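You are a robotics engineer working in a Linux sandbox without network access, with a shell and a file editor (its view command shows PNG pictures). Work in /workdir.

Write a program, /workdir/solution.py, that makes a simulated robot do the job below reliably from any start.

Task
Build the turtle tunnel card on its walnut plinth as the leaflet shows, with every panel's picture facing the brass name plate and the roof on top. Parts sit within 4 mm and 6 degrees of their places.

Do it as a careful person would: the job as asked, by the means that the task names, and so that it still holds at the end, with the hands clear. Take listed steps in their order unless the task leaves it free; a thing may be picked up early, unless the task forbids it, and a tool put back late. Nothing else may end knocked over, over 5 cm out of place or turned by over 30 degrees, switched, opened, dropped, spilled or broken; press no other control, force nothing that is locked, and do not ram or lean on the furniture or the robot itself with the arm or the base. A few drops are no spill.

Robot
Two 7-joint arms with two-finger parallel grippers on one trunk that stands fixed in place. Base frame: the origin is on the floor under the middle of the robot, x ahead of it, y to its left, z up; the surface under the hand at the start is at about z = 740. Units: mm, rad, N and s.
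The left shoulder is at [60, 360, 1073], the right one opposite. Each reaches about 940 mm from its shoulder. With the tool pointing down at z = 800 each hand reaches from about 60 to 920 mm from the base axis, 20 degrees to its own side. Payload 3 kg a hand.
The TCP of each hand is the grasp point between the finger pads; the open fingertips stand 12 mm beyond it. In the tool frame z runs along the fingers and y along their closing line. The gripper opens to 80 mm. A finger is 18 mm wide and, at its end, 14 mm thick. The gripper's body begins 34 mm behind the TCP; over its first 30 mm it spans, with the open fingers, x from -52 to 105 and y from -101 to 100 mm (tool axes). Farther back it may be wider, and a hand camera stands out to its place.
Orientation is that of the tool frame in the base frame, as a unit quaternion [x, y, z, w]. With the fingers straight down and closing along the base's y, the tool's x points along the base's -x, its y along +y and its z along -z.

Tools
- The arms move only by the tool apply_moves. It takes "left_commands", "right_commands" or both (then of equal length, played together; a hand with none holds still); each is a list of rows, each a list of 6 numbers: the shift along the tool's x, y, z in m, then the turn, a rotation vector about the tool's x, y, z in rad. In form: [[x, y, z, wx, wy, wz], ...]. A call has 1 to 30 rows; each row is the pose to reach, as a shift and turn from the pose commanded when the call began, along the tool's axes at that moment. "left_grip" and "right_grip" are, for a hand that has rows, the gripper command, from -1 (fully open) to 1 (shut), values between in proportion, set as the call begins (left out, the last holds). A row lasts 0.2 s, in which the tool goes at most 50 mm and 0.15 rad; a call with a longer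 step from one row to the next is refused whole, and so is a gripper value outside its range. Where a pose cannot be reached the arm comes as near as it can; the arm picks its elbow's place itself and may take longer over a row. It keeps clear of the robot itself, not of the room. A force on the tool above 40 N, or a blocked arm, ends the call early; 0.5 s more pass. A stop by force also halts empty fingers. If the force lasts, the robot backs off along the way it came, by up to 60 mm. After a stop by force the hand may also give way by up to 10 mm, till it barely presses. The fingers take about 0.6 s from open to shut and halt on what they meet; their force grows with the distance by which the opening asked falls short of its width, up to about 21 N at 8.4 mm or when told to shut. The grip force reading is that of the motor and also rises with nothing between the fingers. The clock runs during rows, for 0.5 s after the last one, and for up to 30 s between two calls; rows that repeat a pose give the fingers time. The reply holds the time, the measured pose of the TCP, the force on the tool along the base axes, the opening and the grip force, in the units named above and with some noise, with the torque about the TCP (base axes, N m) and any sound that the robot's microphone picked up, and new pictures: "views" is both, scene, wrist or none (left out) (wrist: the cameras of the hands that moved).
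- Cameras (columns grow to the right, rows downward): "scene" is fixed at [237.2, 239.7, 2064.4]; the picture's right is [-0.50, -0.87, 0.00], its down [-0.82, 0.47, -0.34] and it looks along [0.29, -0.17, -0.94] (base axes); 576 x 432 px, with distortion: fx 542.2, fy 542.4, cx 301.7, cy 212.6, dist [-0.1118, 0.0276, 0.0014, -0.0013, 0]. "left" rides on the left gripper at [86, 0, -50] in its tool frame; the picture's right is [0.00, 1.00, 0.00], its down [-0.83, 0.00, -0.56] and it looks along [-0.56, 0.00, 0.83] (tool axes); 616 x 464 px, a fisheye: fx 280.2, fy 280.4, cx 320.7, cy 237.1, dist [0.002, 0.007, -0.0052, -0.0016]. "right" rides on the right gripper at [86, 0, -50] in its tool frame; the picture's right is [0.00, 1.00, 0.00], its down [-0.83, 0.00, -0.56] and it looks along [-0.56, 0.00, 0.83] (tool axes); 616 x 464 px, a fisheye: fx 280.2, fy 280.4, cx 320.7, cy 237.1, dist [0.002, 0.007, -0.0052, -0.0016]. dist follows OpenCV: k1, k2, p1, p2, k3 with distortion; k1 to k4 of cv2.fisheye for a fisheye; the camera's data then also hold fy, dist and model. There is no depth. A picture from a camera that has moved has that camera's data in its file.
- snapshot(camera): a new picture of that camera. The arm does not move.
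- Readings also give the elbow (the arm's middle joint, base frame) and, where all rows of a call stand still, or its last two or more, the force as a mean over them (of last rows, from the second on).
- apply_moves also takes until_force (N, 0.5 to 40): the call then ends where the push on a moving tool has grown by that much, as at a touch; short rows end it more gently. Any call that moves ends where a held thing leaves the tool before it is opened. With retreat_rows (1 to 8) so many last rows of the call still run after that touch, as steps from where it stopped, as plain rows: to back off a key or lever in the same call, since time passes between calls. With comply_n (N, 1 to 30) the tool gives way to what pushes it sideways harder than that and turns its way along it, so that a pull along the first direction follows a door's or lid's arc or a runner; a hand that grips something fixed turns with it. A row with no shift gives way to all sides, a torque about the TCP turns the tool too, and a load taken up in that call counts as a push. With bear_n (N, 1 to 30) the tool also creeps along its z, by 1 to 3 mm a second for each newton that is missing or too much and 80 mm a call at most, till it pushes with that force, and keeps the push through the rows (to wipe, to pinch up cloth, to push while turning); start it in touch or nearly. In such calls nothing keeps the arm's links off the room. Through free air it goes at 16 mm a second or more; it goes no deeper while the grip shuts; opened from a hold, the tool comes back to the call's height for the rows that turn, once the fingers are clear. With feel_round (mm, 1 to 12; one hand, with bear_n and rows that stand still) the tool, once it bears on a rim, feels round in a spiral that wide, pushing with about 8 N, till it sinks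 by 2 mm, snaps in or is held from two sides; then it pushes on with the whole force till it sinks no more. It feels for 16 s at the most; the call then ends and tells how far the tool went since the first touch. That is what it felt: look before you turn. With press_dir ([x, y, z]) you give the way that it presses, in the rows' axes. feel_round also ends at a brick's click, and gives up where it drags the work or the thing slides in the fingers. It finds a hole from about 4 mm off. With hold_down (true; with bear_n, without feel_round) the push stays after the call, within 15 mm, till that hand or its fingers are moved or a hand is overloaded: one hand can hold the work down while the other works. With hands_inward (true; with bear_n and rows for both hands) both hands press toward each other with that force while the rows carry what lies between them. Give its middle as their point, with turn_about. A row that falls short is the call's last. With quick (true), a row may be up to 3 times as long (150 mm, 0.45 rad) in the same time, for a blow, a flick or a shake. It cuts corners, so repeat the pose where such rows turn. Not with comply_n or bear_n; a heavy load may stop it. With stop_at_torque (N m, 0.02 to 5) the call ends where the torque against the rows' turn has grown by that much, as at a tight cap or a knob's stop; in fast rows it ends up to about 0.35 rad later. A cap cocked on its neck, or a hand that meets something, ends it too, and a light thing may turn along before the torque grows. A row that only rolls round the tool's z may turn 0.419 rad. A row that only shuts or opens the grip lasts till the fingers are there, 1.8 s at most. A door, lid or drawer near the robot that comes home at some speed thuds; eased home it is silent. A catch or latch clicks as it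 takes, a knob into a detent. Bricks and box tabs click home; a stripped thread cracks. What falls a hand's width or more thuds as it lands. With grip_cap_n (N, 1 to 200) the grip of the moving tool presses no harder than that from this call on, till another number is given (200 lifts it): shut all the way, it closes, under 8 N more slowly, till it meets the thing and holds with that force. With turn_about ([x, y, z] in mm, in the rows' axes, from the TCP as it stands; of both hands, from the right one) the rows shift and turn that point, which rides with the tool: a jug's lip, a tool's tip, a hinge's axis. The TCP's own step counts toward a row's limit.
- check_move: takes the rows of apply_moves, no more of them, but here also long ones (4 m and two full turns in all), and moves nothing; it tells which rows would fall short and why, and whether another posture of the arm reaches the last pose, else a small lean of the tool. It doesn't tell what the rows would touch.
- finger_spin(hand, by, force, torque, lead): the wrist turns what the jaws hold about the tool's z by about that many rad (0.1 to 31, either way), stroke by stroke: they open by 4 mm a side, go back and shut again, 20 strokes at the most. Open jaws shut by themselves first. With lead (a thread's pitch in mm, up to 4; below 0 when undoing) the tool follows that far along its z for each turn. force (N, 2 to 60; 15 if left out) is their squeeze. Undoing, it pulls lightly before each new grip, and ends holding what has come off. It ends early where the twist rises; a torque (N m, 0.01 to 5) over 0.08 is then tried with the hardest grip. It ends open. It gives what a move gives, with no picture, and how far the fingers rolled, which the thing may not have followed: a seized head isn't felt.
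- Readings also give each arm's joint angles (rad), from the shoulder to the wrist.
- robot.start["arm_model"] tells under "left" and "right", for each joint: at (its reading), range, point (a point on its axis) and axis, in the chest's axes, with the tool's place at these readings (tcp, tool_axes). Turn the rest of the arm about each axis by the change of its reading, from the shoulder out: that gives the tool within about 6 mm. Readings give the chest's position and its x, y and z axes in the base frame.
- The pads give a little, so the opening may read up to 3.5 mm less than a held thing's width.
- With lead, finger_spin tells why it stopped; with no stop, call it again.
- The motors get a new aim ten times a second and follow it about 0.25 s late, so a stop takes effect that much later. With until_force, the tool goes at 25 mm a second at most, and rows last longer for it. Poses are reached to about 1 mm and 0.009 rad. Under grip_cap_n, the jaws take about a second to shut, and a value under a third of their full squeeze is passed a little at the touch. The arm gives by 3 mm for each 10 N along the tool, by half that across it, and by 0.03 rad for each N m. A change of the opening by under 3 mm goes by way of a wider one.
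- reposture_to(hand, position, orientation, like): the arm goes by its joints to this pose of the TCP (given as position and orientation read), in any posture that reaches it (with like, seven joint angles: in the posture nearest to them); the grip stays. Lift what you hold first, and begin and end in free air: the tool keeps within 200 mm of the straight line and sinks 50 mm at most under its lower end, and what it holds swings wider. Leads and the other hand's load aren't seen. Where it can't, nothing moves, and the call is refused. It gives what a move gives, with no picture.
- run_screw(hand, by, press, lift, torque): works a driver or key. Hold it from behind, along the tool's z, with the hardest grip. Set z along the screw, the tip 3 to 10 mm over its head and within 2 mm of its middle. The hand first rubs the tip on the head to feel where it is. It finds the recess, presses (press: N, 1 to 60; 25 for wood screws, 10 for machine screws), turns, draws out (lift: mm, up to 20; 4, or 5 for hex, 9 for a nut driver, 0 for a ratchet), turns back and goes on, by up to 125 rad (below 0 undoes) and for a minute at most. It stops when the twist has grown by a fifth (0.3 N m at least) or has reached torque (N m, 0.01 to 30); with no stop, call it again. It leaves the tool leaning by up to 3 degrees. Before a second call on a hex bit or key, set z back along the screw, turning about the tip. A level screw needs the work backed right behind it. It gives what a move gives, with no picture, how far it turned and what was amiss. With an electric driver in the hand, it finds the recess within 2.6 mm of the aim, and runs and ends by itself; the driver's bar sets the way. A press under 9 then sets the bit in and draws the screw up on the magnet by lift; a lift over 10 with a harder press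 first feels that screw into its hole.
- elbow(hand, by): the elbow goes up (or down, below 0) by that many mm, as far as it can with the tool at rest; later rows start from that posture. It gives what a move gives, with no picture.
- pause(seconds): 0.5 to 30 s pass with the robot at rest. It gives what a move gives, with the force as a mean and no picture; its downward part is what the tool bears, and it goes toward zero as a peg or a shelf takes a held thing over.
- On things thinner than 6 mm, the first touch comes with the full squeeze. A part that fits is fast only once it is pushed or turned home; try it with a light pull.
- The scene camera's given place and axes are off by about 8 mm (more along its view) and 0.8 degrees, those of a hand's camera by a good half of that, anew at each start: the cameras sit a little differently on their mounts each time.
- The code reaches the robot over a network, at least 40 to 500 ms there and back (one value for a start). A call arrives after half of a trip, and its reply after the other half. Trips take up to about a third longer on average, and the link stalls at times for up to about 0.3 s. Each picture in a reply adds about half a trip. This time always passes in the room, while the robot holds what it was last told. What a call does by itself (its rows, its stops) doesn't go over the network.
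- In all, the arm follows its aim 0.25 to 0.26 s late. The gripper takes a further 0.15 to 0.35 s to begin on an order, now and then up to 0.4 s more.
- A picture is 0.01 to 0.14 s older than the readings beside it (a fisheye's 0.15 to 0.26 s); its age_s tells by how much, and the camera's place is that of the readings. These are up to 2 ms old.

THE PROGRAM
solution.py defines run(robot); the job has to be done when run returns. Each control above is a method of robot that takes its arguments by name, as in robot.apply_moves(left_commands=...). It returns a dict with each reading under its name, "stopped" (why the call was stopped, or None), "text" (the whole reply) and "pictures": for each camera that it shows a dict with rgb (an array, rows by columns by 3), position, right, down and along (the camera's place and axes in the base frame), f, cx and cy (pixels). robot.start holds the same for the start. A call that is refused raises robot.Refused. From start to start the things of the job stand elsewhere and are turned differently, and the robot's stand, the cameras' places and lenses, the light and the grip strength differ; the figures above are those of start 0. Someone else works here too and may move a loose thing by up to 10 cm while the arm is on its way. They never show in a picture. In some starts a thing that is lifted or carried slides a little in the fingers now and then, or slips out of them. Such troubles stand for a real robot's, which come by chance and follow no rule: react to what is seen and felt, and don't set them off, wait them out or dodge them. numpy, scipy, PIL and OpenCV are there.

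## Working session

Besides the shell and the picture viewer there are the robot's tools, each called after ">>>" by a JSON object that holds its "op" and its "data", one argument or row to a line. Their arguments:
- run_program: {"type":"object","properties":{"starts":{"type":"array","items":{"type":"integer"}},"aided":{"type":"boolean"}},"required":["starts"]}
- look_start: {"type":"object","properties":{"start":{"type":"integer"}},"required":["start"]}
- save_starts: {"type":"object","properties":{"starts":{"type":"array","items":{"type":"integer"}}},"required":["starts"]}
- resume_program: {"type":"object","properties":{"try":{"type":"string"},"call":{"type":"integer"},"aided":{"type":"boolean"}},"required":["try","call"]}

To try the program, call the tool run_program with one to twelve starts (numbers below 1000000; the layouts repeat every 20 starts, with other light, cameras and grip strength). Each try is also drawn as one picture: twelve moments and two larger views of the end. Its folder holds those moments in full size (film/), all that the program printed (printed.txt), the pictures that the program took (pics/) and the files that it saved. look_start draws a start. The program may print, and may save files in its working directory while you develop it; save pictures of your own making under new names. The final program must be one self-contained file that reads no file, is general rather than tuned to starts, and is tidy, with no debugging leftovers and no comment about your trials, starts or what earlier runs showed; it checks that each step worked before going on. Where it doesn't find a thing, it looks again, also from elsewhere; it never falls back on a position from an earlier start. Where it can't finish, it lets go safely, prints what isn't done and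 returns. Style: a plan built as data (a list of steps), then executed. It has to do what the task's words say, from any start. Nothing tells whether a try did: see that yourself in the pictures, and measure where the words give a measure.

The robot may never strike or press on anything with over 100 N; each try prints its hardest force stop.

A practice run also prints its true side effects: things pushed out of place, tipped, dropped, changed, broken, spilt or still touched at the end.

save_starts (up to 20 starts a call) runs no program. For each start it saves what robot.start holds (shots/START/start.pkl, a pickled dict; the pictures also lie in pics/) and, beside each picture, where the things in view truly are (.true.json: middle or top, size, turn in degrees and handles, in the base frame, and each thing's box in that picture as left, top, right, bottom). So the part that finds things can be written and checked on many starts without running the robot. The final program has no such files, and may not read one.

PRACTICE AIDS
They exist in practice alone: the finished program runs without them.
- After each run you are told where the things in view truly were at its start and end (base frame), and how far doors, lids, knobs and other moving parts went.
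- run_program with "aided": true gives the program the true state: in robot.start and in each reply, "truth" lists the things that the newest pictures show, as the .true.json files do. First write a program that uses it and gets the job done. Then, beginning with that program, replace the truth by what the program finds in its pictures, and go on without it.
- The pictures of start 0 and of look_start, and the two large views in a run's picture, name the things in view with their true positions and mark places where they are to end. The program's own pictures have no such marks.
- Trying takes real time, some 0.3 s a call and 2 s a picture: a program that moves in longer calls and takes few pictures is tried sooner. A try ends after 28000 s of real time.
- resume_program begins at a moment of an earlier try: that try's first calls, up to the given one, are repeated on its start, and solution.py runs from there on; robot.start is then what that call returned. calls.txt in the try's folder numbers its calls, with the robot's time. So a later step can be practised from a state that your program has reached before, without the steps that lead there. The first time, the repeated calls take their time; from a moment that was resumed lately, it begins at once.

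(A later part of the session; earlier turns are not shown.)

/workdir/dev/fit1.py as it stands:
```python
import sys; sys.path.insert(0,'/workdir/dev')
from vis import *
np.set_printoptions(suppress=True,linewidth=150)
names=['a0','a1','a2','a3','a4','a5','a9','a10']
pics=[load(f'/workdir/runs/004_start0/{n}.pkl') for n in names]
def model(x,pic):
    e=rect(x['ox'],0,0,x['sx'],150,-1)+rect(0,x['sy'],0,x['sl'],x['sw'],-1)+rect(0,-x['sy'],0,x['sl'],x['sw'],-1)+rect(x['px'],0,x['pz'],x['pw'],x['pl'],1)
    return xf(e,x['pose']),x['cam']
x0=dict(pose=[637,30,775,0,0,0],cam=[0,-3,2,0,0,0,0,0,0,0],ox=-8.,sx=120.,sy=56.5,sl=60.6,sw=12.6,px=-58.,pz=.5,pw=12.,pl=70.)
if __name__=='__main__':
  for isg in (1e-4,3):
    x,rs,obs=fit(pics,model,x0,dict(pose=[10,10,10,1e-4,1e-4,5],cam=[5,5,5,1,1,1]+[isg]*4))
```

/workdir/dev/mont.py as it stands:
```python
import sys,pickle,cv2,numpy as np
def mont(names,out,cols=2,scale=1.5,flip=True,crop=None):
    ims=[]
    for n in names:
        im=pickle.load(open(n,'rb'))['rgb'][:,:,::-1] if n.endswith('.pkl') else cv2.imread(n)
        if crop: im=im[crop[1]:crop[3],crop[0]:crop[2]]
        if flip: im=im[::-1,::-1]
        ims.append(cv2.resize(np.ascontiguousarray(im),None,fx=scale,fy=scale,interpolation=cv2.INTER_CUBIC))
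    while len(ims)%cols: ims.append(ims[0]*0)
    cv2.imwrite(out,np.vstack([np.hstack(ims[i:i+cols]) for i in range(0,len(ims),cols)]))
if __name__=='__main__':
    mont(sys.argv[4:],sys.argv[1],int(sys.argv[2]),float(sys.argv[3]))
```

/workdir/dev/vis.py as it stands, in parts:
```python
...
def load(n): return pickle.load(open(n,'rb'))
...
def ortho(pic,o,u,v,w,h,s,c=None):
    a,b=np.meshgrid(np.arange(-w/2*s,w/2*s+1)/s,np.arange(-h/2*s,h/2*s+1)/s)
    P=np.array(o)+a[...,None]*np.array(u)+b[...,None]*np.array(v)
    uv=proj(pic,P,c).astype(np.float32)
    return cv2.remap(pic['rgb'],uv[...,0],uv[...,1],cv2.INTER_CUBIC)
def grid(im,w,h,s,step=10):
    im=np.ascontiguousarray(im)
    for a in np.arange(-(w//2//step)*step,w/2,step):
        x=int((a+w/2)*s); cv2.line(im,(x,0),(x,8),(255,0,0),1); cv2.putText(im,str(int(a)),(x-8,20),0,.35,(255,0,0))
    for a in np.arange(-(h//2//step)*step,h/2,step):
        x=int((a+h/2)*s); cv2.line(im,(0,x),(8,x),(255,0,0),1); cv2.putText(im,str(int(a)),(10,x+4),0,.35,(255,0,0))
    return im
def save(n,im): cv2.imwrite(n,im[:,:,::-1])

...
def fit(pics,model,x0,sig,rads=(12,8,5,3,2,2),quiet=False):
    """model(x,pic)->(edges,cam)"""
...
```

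View /tmp/m.png

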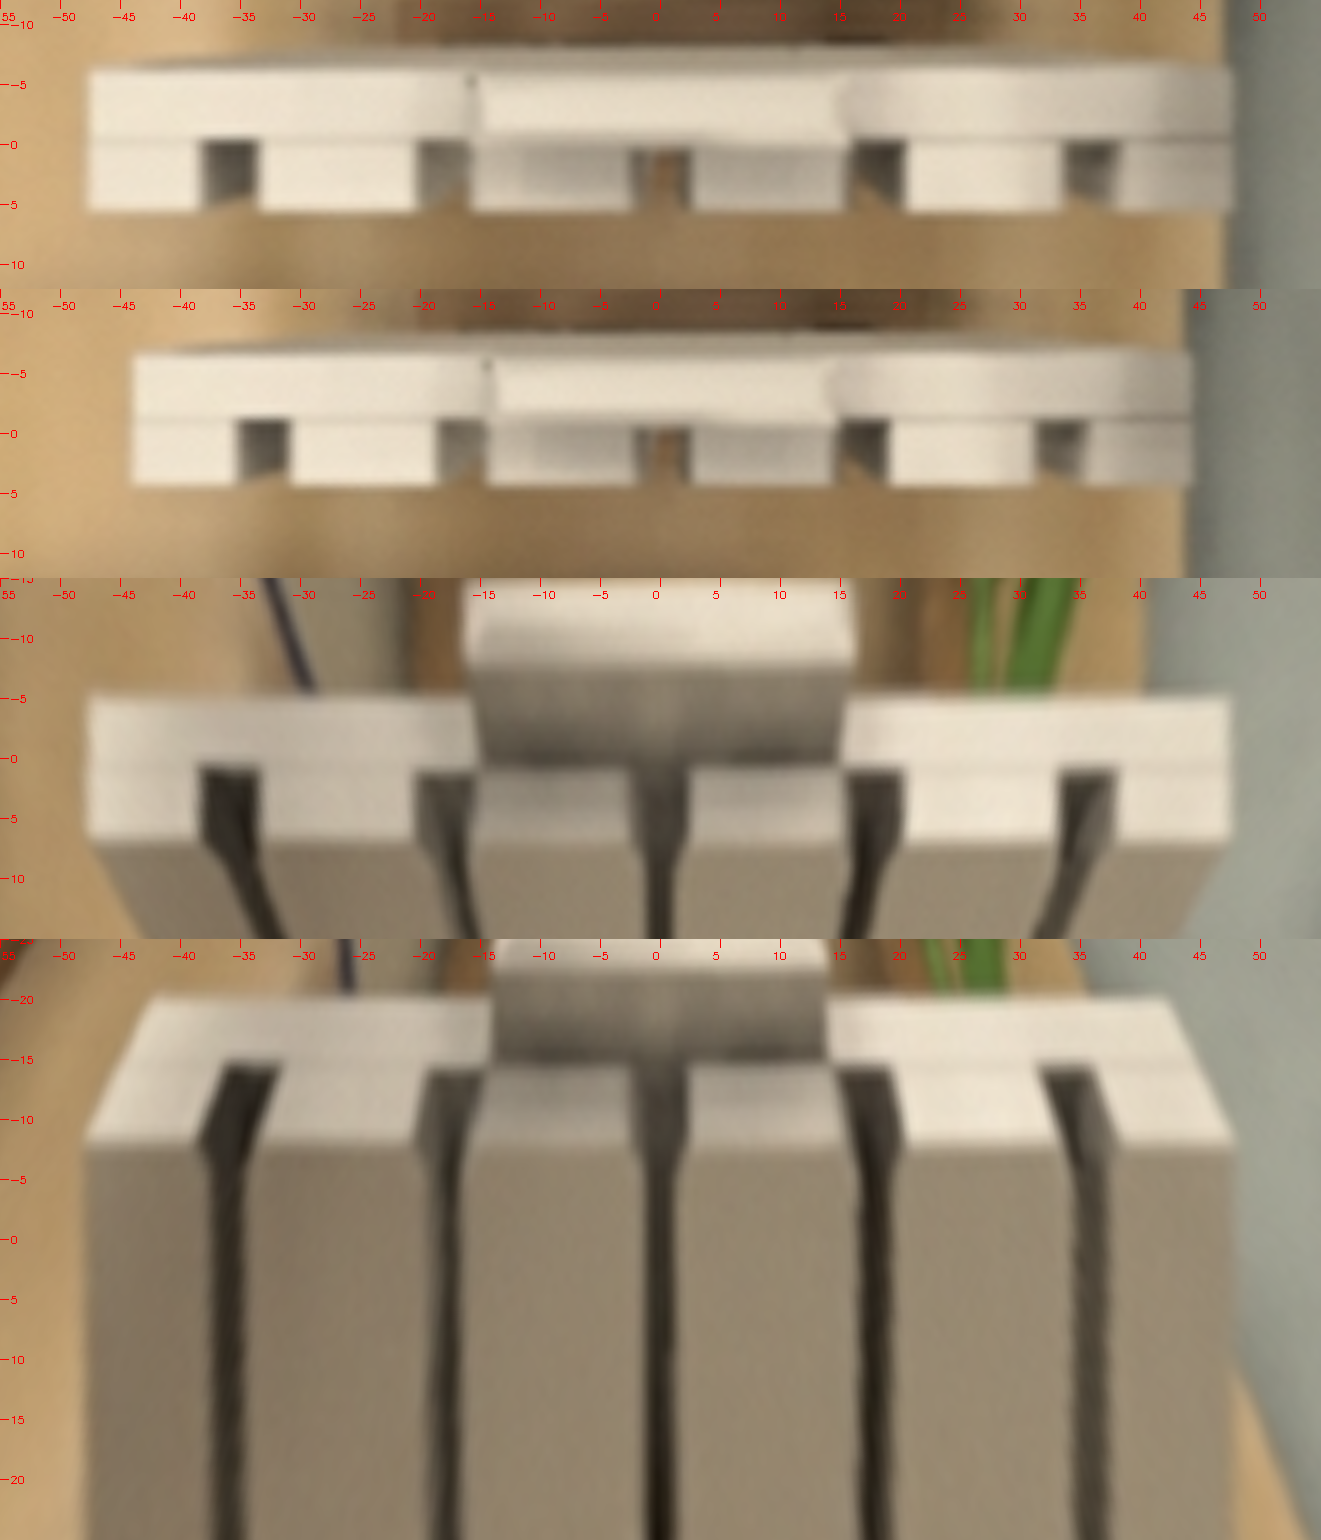

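```bash
cd /workdir; cat > dev/base.py <<'E'
import numpy as np, cv2, pickle, os, time
from scipy.spatial.transform import Rotation as Rot, Slerp
np.set_printoptions(suppress=True,linewidth=170)
DOWN=np.diag([-1.,1.,-1.])
def Rz(d): return Rot.from_euler('z',d,degrees=True).as_matrix()
def Ry(d): return Rot.from_euler('y',d,degrees=True).as_matrix()
def Rx(d): return Rot.from_euler('x',d,degrees=True).as_matrix()
class Arm:
    def __init__(s,robot,side):
        s.robot=robot; s.side=side; s.read(robot.start)
    def read(s,r):
        s.r=r
        s.p=np.array(r[s.side+'_position'],float); s.R=Rot.from_quat(r[s.side+'_orientation']).as_matrix()
        s.F=np.array(r.get(s.side+'_mean force',r[s.side+'_contact_force']),float); s.w=r[s.side+'_gripper_width']
    def go(s,p,R=None,grip=None,step=40,turn=0.13,hold=0,**kw):
        R=s.R if R is None else R
        p=np.array(p,float)
        while True:
            d=s.R.T@(p-s.p); w=Rot.from_matrix(s.R.T@R).as_rotvec()
            n=max(1,int(np.ceil(max(np.linalg.norm(d)/step,np.linalg.norm(w)/turn))))
            m=min(n,30-hold)
            rows=[list(d*k/n/1000)+list(w*k/n) for k in range(1,m+1)]
            if m==n: rows+= [rows[-1]]*hold
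            a={s.side+'_commands':rows}
            if grip is not None: a[s.side+'_grip']=grip
            r=s.robot.apply_moves(**a,**kw); s.read(r)
            if r['stopped']:
                print('STOP',r['stopped']); return r
            if m==n: return r
    def fine(s,p,R,n=3,show=False,**kw):
        for i in range(n):
            s.go(p,R,hold=1,**kw)
            if show: print('  fine',np.round(s.p-p,2),np.round(Rot.from_matrix(s.R@R.T).as_rotvec(),4))
    def rel(s,d,n=1,hold=0,grip=None,**kw):
        d=s.R.T@np.array(d,float)/1000
        a={s.side+'_commands':[list(d*k/n)+[0,0,0] for k in range(1,n+1)]+[list(d)+[0,0,0]]*hold}
        if grip is not None: a[s.side+'_grip']=grip
        r=s.robot.apply_moves(**a,**kw); s.read(r)
        if r['stopped']: print('STOP',r['stopped'])
        return r
    def grip(s,w,**kw): return s.rel([0,0,0],grip=1-w/40,hold=2,**kw)
    def show(s,t):
        print(t,'t',s.r['t'],s.p,np.round(Rot.from_matrix(s.R@DOWN).as_rotvec(),4),'F',s.F,'T',s.r[s.side+'_wrist_torque'],'w',s.w,s.r[s.side+'_grip_force'],[l for l in s.r['text'].split('\n') if 'sound' in l or 'heard' in l])
    def snap(s,name):
        r=s.robot.snapshot(camera=s.side)
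        pic=dict(r['pictures'][s.side]); pic['tcp']=s.p; pic['R']=s.R; pic['truth']=r.get('truth'); pic['w']=s.w; pic['side']=s.side
        pickle.dump(pic,open(f'{name}.pkl','wb'))
        return pic
E
cat > dev/ex2.py <<'E'
def run(robot):
    L=Arm(robot,'left'); R=Arm(robot,'right')
    for i,(p,Q) in enumerate([([630,30,900],DOWN),([637,30,900],Rz(90)@DOWN),([637,0,900],Rz(-60)@DOWN),([660,30,900],Ry(20)@DOWN),([600,30,900],Ry(-20)@DOWN),([672,-70,900],Rz(-80)@DOWN),([672,-94,900],DOWN)]):
        R.go(p,Q,hold=2); R.snap(f'c{i}')
    R.go([520,-60,920],DOWN)
    R.go([500,-60,860],Rz(40)@Ry(-35)@DOWN,hold=2)
    L.go([672,154,900],DOWN,grip=0); L.fine([672,154,880],DOWN,4,True)
    L.fine([672,154,836],DOWN,2,True); L.snap('w0'); R.snap('ow0')
    L.grip(0); L.show('gripped'); L.snap('w1'); R.snap('ow1')
    L.rel([0,0,50],5,hold=2); L.show('lifted'); L.snap('w2'); R.snap('ow2')
    L.fine([636.8,86.7,868],DOWN,4,True); L.show('above');L.snap('w3'); R.snap('ow3')
    R.go([540,-50,835],Rz(50)@Ry(-35)@DOWN,hold=2); R.snap('ow4')
    for k in range(6):
        r=L.rel([0,0,-4],2,hold=2,until_force=6); L.show('down')
        if r['stopped']: break
    print(L.r['text'])
    R.snap('ow5'); L.snap('w5')
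E
cat dev/base.py dev/ex2.py > solution.py
```

```text
(no output)
```

>>> {"op": "run_program", "data": {
  "starts": [0],
  "aided": true
}}

```text
start 0: the program ran to its end; ended at 60 s after 45 calls; force stops 0; side effects: tunnel wall0 is still touched; picture: runs/005_start0/film.png
truly, at the start (base frame, mm): grooved side wall middle [672.0, 154.0, 805.0], turned -90.0 degrees; grooved side wall middle [672.0, -94.0, 805.0], turned 90.0 degrees; cream window panel middle [720.0, -202.0, 791.0], turned -90.0 degrees; pink coral panel middle [539.0, 262.0, 791.0], turned -90.0 degrees; green turtle panel middle [720.0, 262.0, 791.0], turned -90.0 degrees; teal wave panel middle [650.0, -202.0, 791.0], turned -90.0 degrees; blue bubble panel middle [630.0, 262.0, 791.0], turned -90.0 degrees; walnut roof middle [519.0, -270.0, 764.0], turned -101.0 degrees; walnut plinth middle [629.0, 30.0, 763.0], turned -90.0 degrees; tunnel card board middle [627.0, 30.0, 752.0], turned -90.0 degrees; tunnel card leaflet middle [892.0, 30.0, 873.0], turned -90.0 degrees
truly, at the end (base frame, mm): grooved side wall middle [637.0, 86.0, 828.0], turned -90.0 degrees; grooved side wall middle [672.0, -94.0, 805.0], turned 90.0 degrees; cream window panel middle [720.0, -202.0, 791.0], turned -90.0 degrees; pink coral panel middle [539.0, 262.0, 791.0], turned -90.0 degrees; green turtle panel middle [720.0, 262.0, 791.0], turned -90.0 degrees; teal wave panel middle [650.0, -202.0, 791.0], turned -90.0 degrees; blue bubble panel middle [630.0, 262.0, 791.0], turned -90.0 degrees; walnut roof middle [519.0, -270.0, 764.0], turned -101.0 degrees; walnut plinth middle [630.0, 30.0, 763.0], turned -90.0 degrees; tunnel card board middle [627.0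, 30.0, 752.0], turned -90.0 degrees; tunnel card leaflet middle [892.0, 30.0, 873.0], turned -90.0 degrees
  fine [ 1.1 -0.4 -0.6] [0. 0. 0.]
  fine [0.4 0.1 0.4] [0. 0. 0.]
  fine [-0.2 -1.   0.4] [0. 0. 0.]
  fine [-0.5  0.8 -0.6] [0.    0.    0.002]
  fine [ 0.7 -1.5 -0.1] [0. 0. 0.]
  fine [ 0.1  0.9 -0.1] [0. 0. 0.]
gripped t 42.2 [672.2 154.7 835.9] [0. 0. 0.] F [ 0.1  -0.03  0.04] T [-0.04, 0.0, -0.02] w 12.0 21.2 []
lifted t 45.0 [671.4 154.9 886.6] [0. 0. 0.] F [-0.63  0.08 -0.75] T [0.0, -0.05, -0.04] w 12.0 21.1 []
  fine [-1.3 -0.3  0.1] [0. 0. 0.]
  fine [ 0.1  0.5 -0.1] [0. 0. 0.]
  fine [0.1 0.4 0. ] [0. 0. 0.]
  fine [ 1.1 -0.1 -0.5] [0. 0. 0.]
above t 50.4 [637.9  86.6 867.5] [0. 0. 0.] F [ 0.7 -0.3 -0.1] T [0.01, 0.0, -0.03] w 12.0 20.9 []
down t 54.6 [637.5  86.3 863.9] [0. 0. 0.] F [ 0.07  0.07 -0.62] T [0.01, 0.03, -0.02] w 12.0 20.5 []
down t 56.1 [637.6  86.  860.2] [0. 0. 0.] F [-0.08 -0.41 -0.58] T [-0.02, -0.02, -0.01] w 12.0 20.8 []
down t 57.6 [637.6  86.1 858.6] [0.002 0.    0.   ] F [-1.36  1.5   3.55] T [0.05, 0.05, -0.01] w 12.0 20.9 []
STOP stopped in row 3 (left hand): the force on the tool changed by as much as was asked; the commanded pose now lies on the row's line, as far along as the tool got
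down t 59.0 [637.6  86.  858.6] [0. 0. 0.] F [-0.2 -0.3  0.6] T [0.02, 0.0, 0.01] w 11.9 20.8 []
t: 59.0
left_position: [637.6, 86.0, 858.6]
left_orientation: [0.0, 1.0, 0.0, 0.0]
left_contact_force: [-0.2, -0.3, 0.6]
left_wrist_torque: [0.02, 0.0, 0.01]
left_gripper_width: 11.9
left_grip_force: 20.8
left_joint angles: [0.288, 0.557, 0.164, 1.868, -0.131, 0.726, 0.527]
left_elbow: [283.9, 282.5, 1300.4]
right_position: [539.9, -51.3, 835.2]
right_orientation: [-0.403, 0.865, 0.127, 0.272]
right_contact_force: [-0.6, 0.3, 0.3]
right_wrist_torque: [0.01, 0.04, 0.0]
right_gripper_width: 79.8
right_grip_force: 0.1
right_joint angles: [0.3, 0.518, 0.084, 2.374, -0.71, -0.377, 0.232]
right_elbow: [275.6, -286.7, 1305.9]
left joints allow a turn about the tool's z of: [4.712, -2.094]
chest position: [-0.1, 0.1, 1073.1]
chest axes: [[1.0, 0.0, 0.0], [0.0, 1.0, 0.0], [0.0, 0.0, 1.0]]
stopped in row 3 (left hand): the force on the tool changed by as much as was asked; the commanded pose now lies on the row's line, as far along as the tool got
```

```bash
cd /workdir/runs/005_start0; python3 /workdir/dev/mont.py /tmp/m.png 2 1.5 ow3.pkl ow4.pkl w3.pkl w1.pkl
```

```text
(no output)
```

View /tmp/m.png

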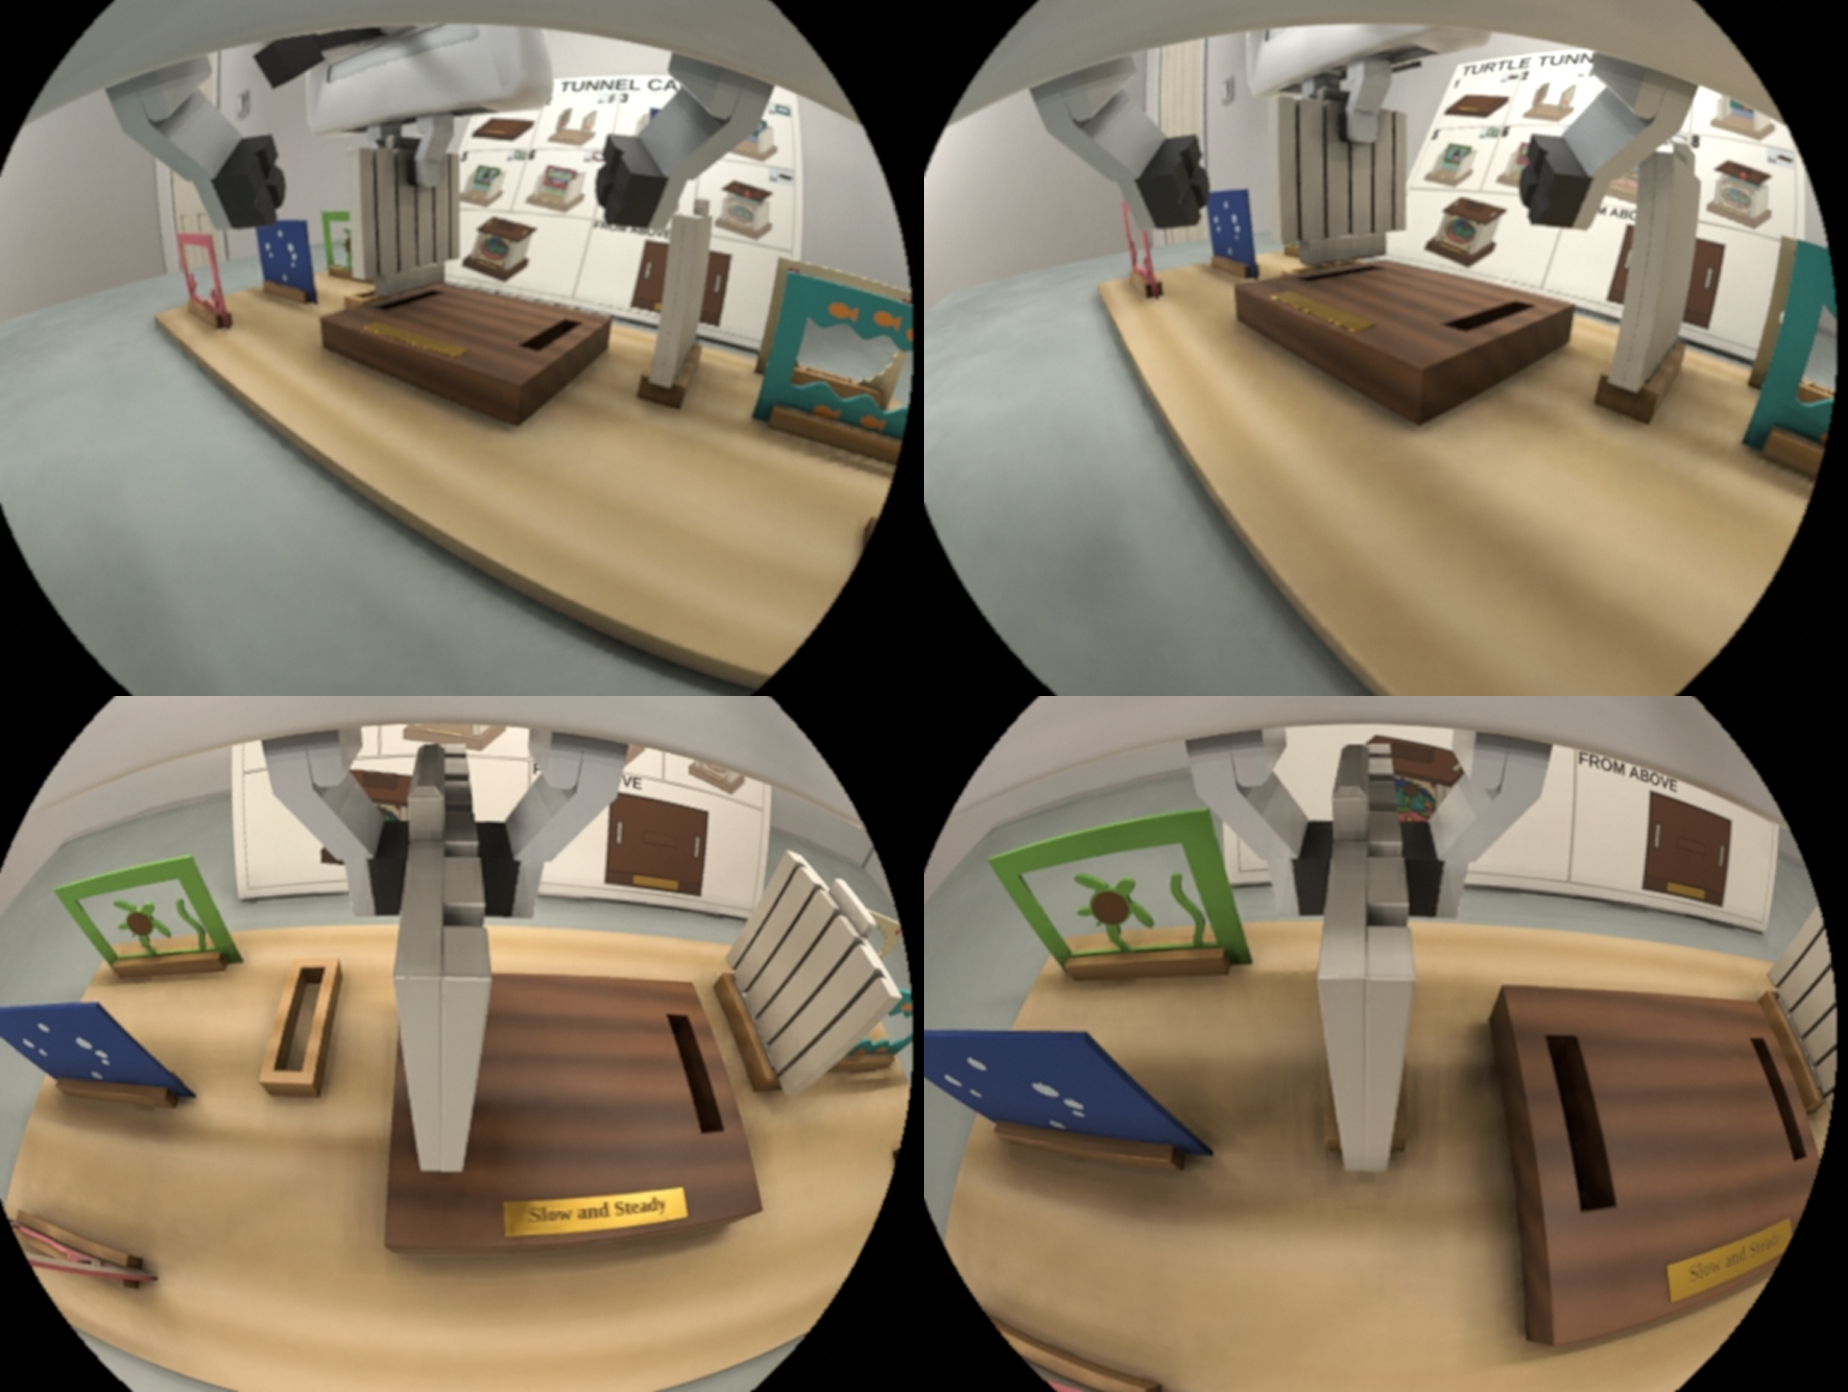

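```bash
cd /workdir; cat > dev/fit2.py <<'E'
import sys; sys.path.insert(0,'/workdir/dev')
from vis import *
from fit1 import model,x0
pics=[load(f'/workdir/runs/005_start0/c{n}.pkl') for n in range(7)]
x0['cam']=[0,0,0,0,0,0]
x,rs,obs=fit(pics,model,x0,dict(pose=[10,10,10,1e-4,1e-4,5],cam=[5,5,5,1,1,1]),rads=(14,14,10,8,5,3,2,2))
c=x['cam']
a=grid(ortho(load('/workdir/runs/005_start0/ow4.pkl'),[637.5,80.6,800],[1,0,0],[0,0,-1],110,60,10,c),110,60,10,5)
b=grid(ortho(load('/workdir/runs/005_start0/ow1.pkl'),[672,148,770],[1,0,0],[0,0,-1],110,50,10,c),110,50,10,5)
r=[grid(ortho(load(f'/workdir/runs/004_start0/{n}.pkl'),[519,-270,z],Rot.from_euler('z',-101,degrees=True).apply([1,0,0]),Rot.from_euler('z',-101,degrees=True).apply([0,-1,0]),160,110,5,c),160,110,5) for n,z in (('r0',757),('r1',757))]
save('/tmp/m.png',np.hstack([np.vstack([a,b]),np.vstack(r)]))
E
python3 dev/fit2.py
cat > dev/ex3.py <<'E'
def run(robot):
    L=Arm(robot,'left')
    L.go([637,87,920],DOWN); c=L.p.copy()
    def pr(t): print(t,np.round(L.p-c,1),L.r['left_joint angles'],L.r['t'])
    for i in range(4): L.read(robot.pause(seconds=1)); pr('pause')
    for i in range(4): L.rel([0,0,0]); pr('zero')
    for ax in range(2):
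      for sgn in (1,-1):
        for i in range(6):
            d=np.eye(3)[ax]*0.3*sgn; L.rel(d); c+=d; pr(f'ax{ax} {sgn}')
    for i in range(8): L.rel([0,0,-2]); c[2]-=2; pr('down2')
    for i in range(4): L.rel([0,0,-4],2,until_force=5); c[2]-=4; pr('down4u')
    for i in range(3):
        L.rel([0,0,20],4); c[2]+=20; pr('up20'); L.read(robot.pause(seconds=1)); pr('pause')
        L.rel([0,0,-20],4); c[2]-=20; pr('dn20')
E
cat dev/base.py dev/ex3.py > solution.py
```

```text
med [0.12, 0.24, 0.2, 0.16, 0.13, 0.22, 0.16] [280, 276, 301, 286, 283, 136, 281]
pose [636.96  30.25 773.86  -0.     0.     0.08] +- [0.05 0.02 0.09 0.   0.   0.04]
cam [-0.88  4.04  4.13  0.12  0.29  0.14] +- [0.1  0.14 0.09 0.07 0.05 0.03]
ox -9.02 +- 0.05
sx 123.63 +- 0.06
sy 56.53 +- 0.02
sl 60.47 +- 0.09
sw 12.63 +- 0.04
px -57.94 +- 0.05
pz 1.12 +- 0.1
pw 12.0 +- 0.04
pl 70.02 +- 0.11
```

View /tmp/m.png

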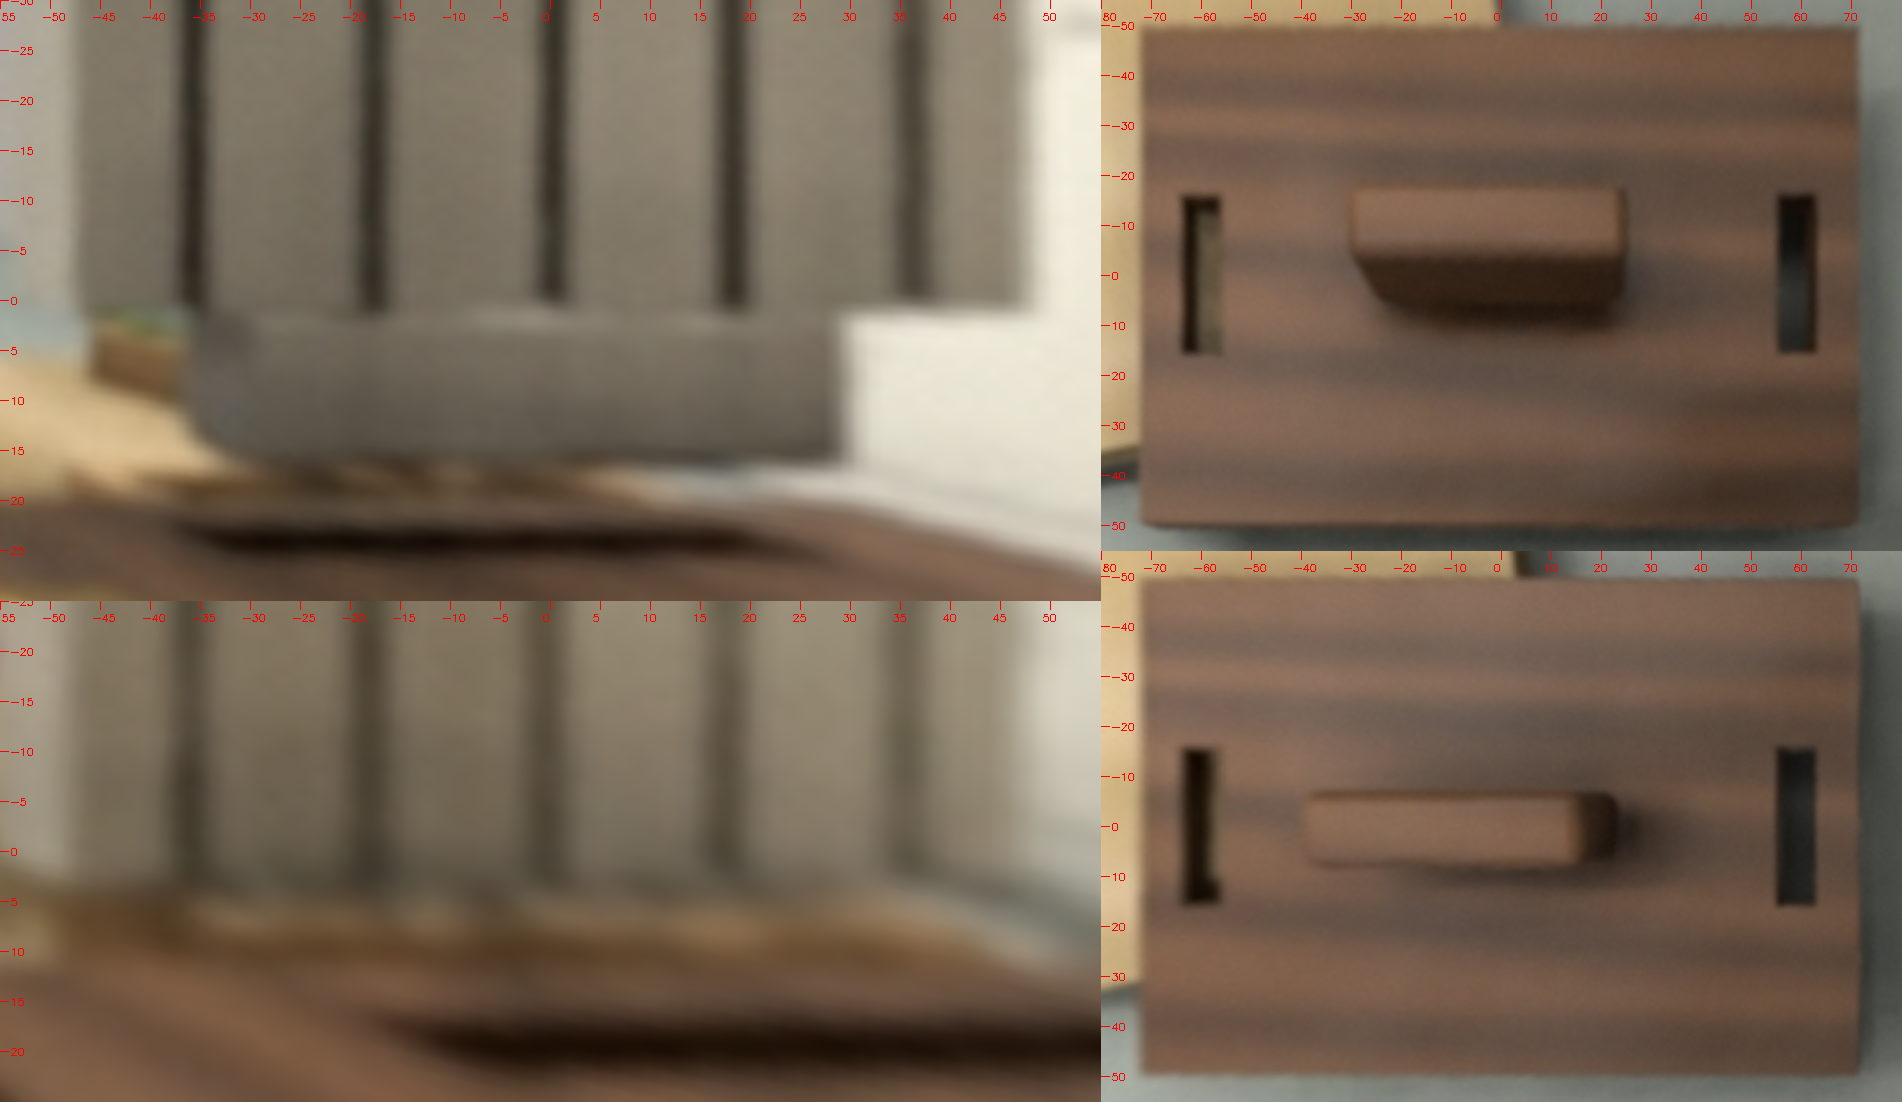

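>>> {"op": "run_program", "data": {
  "starts": [0],
  "aided": true
}}

```text
start 0: the program ran to its end; ended at 64 s after 54 calls; force stops 0; side effects: none; picture: runs/006_start0/film.png
truly, at the start (base frame, mm): grooved side wall middle [672.0, 154.0, 805.0], turned -90.0 degrees; grooved side wall middle [672.0, -94.0, 805.0], turned 90.0 degrees; cream window panel middle [720.0, -202.0, 791.0], turned -90.0 degrees; pink coral panel middle [539.0, 262.0, 791.0], turned -90.0 degrees; green turtle panel middle [720.0, 262.0, 791.0], turned -90.0 degrees; teal wave panel middle [650.0, -202.0, 791.0], turned -90.0 degrees; blue bubble panel middle [630.0, 262.0, 791.0], turned -90.0 degrees; walnut roof middle [519.0, -270.0, 764.0], turned -101.0 degrees; walnut plinth middle [629.0, 30.0, 763.0], turned -90.0 degrees; tunnel card board middle [627.0, 30.0, 752.0], turned -90.0 degrees; tunnel card leaflet middle [892.0, 30.0, 873.0], turned -90.0 degrees
truly, at the end (base frame, mm): grooved side wall middle [672.0, 154.0, 805.0], turned -90.0 degrees; grooved side wall middle [672.0, -94.0, 805.0], turned 90.0 degrees; cream window panel middle [720.0, -202.0, 791.0], turned -90.0 degrees; pink coral panel middle [539.0, 262.0, 791.0], turned -90.0 degrees; green turtle panel middle [720.0, 262.0, 791.0], turned -90.0 degrees; teal wave panel middle [650.0, -202.0, 791.0], turned -90.0 degrees; blue bubble panel middle [630.0, 262.0, 791.0], turned -90.0 degrees; walnut roof middle [519.0, -270.0, 764.0], turned -101.0 degrees; walnut plinth middle [629.0, 30.0, 763.0], turned -90.0 degrees; tunnel card board middle [627.0, 30.0, 752.0], turned -90.0 degrees; tunnel card leaflet middle [892.0, 30.0, 873.0], turned -90.0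 degrees
-0.8 -0.5] [0.244, 0.454, 0.215, 1.861, -0.126, 0.841, 0.522] 28.0
ax1 1 [-0.1 -1.1 -0.5] [0.244, 0.454, 0.215, 1.861, -0.126, 0.841, 0.522] 28.9
ax1 1 [ 0.  -1.4 -0.5] [0.244, 0.454, 0.215, 1.861, -0.126, 0.841, 0.522] 29.9
ax1 1 [ 0.6 -0.6 -0.5] [0.243, 0.454, 0.215, 1.859, -0.126, 0.841, 0.52] 30.8
ax1 1 [-0.2 -0.4 -0.5] [0.243, 0.45, 0.215, 1.864, -0.126, 0.84, 0.52] 31.8
ax1 -1 [-0.2 -0.2 -0.4] [0.243, 0.45, 0.215, 1.864, -0.126, 0.84, 0.52] 32.8
ax1 -1 [ 0.6 -0.5 -0.3] [0.243, 0.454, 0.215, 1.859, -0.126, 0.841, 0.52] 33.7
ax1 -1 [ 0.1 -1.1 -0.4] [0.244, 0.454, 0.215, 1.861, -0.126, 0.841, 0.522] 34.6
ax1 -1 [ 0.2 -0.7 -0.4] [0.244, 0.454, 0.215, 1.861, -0.126, 0.841, 0.522] 35.6
ax1 -1 [ 0.2 -0.4 -0.4] [0.244, 0.454, 0.215, 1.861, -0.126, 0.841, 0.522] 36.5
ax1 -1 [ 0.2 -0.1 -0.4] [0.244, 0.454, 0.215, 1.861, -0.126, 0.841, 0.522] 37.5
down2 [-0.1  0.1 -0.6] [0.244, 0.457, 0.215, 1.861, -0.126, 0.838, 0.524] 38.4
down2 [ 0.  -0.2 -0.6] [0.244, 0.459, 0.213, 1.861, -0.127, 0.834, 0.524] 39.4
down2 [-0.1 -0.2 -0.5] [0.246, 0.463, 0.213, 1.862, -0.127, 0.829, 0.524] 40.3
down2 [ 0.2  0.  -0.6] [0.246, 0.466, 0.213, 1.862, -0.129, 0.826, 0.525] 41.2
down2 [-0.1 -0.1 -0.7] [0.246, 0.469, 0.211, 1.864, -0.129, 0.822, 0.525] 42.2
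down2 [ 0.1  0.1 -0.7] [0.246, 0.473, 0.211, 1.864, -0.131, 0.819, 0.525] 43.1
down2 [ 0.  -0.2 -0.4] [0.248, 0.476, 0.209, 1.866, -0.133, 0.813, 0.527] 44.0
down2 [ 0.  -0.1 -0.5] [0.248, 0.48, 0.209, 1.866, -0.133, 0.81, 0.527] 45.0
down4u [ 0.2 -0.2  0.2] [0.25, 0.485, 0.208, 1.866, -0.134, 0.805, 0.529] 46.1
down4u [ 0.1 -0.2 -0.4] [0.25, 0.492, 0.208, 1.868, -0.136, 0.796, 0.529] 47.3
down4u [ 0.2 -0.3 -0.3] [0.251, 0.499, 0.206, 1.868, -0.138, 0.789, 0.531] 48.4
down4u [ 0.1 -0.3  0. ] [0.251, 0.506, 0.204, 1.868, -0.14, 0.782, 0.531] 49.5
up20 [ 0.1 -0.2 -0.6] [0.248, 0.473, 0.209, 1.864, -0.131, 0.819, 0.525] 51.1
pause [ 0.1 -0.2 -0.6] [0.248, 0.473, 0.209, 1.864, -0.131, 0.819, 0.525] 52.8
dn20 [ 0.2 -0.6 -0.8] [0.253, 0.506, 0.202, 1.868, -0.14, 0.78, 0.532] 54.3
up20 [ 0.4 -0.5 -0.7] [0.25, 0.475, 0.208, 1.862, -0.129, 0.819, 0.525] 55.9
pause [ 0.6 -0.9 -0.1] [0.25, 0.473, 0.208, 1.861, -0.129, 0.82, 0.525] 57.6
dn20 [ 0.5 -0.7  0. ] [0.255, 0.506, 0.201, 1.868, -0.138, 0.782, 0.531] 59.2
up20 [ 0.4 -0.4  0.5] [0.251, 0.471, 0.208, 1.862, -0.127, 0.819, 0.524] 60.7
pause [ 0.3 -0.5  0.4] [0.251, 0.471, 0.208, 1.862, -0.127, 0.82, 0.524] 62.4
dn20 [ 0.2 -0.4 -0.5] [0.257, 0.506, 0.199, 1.868, -0.138, 0.78, 0.531] 64.0
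```

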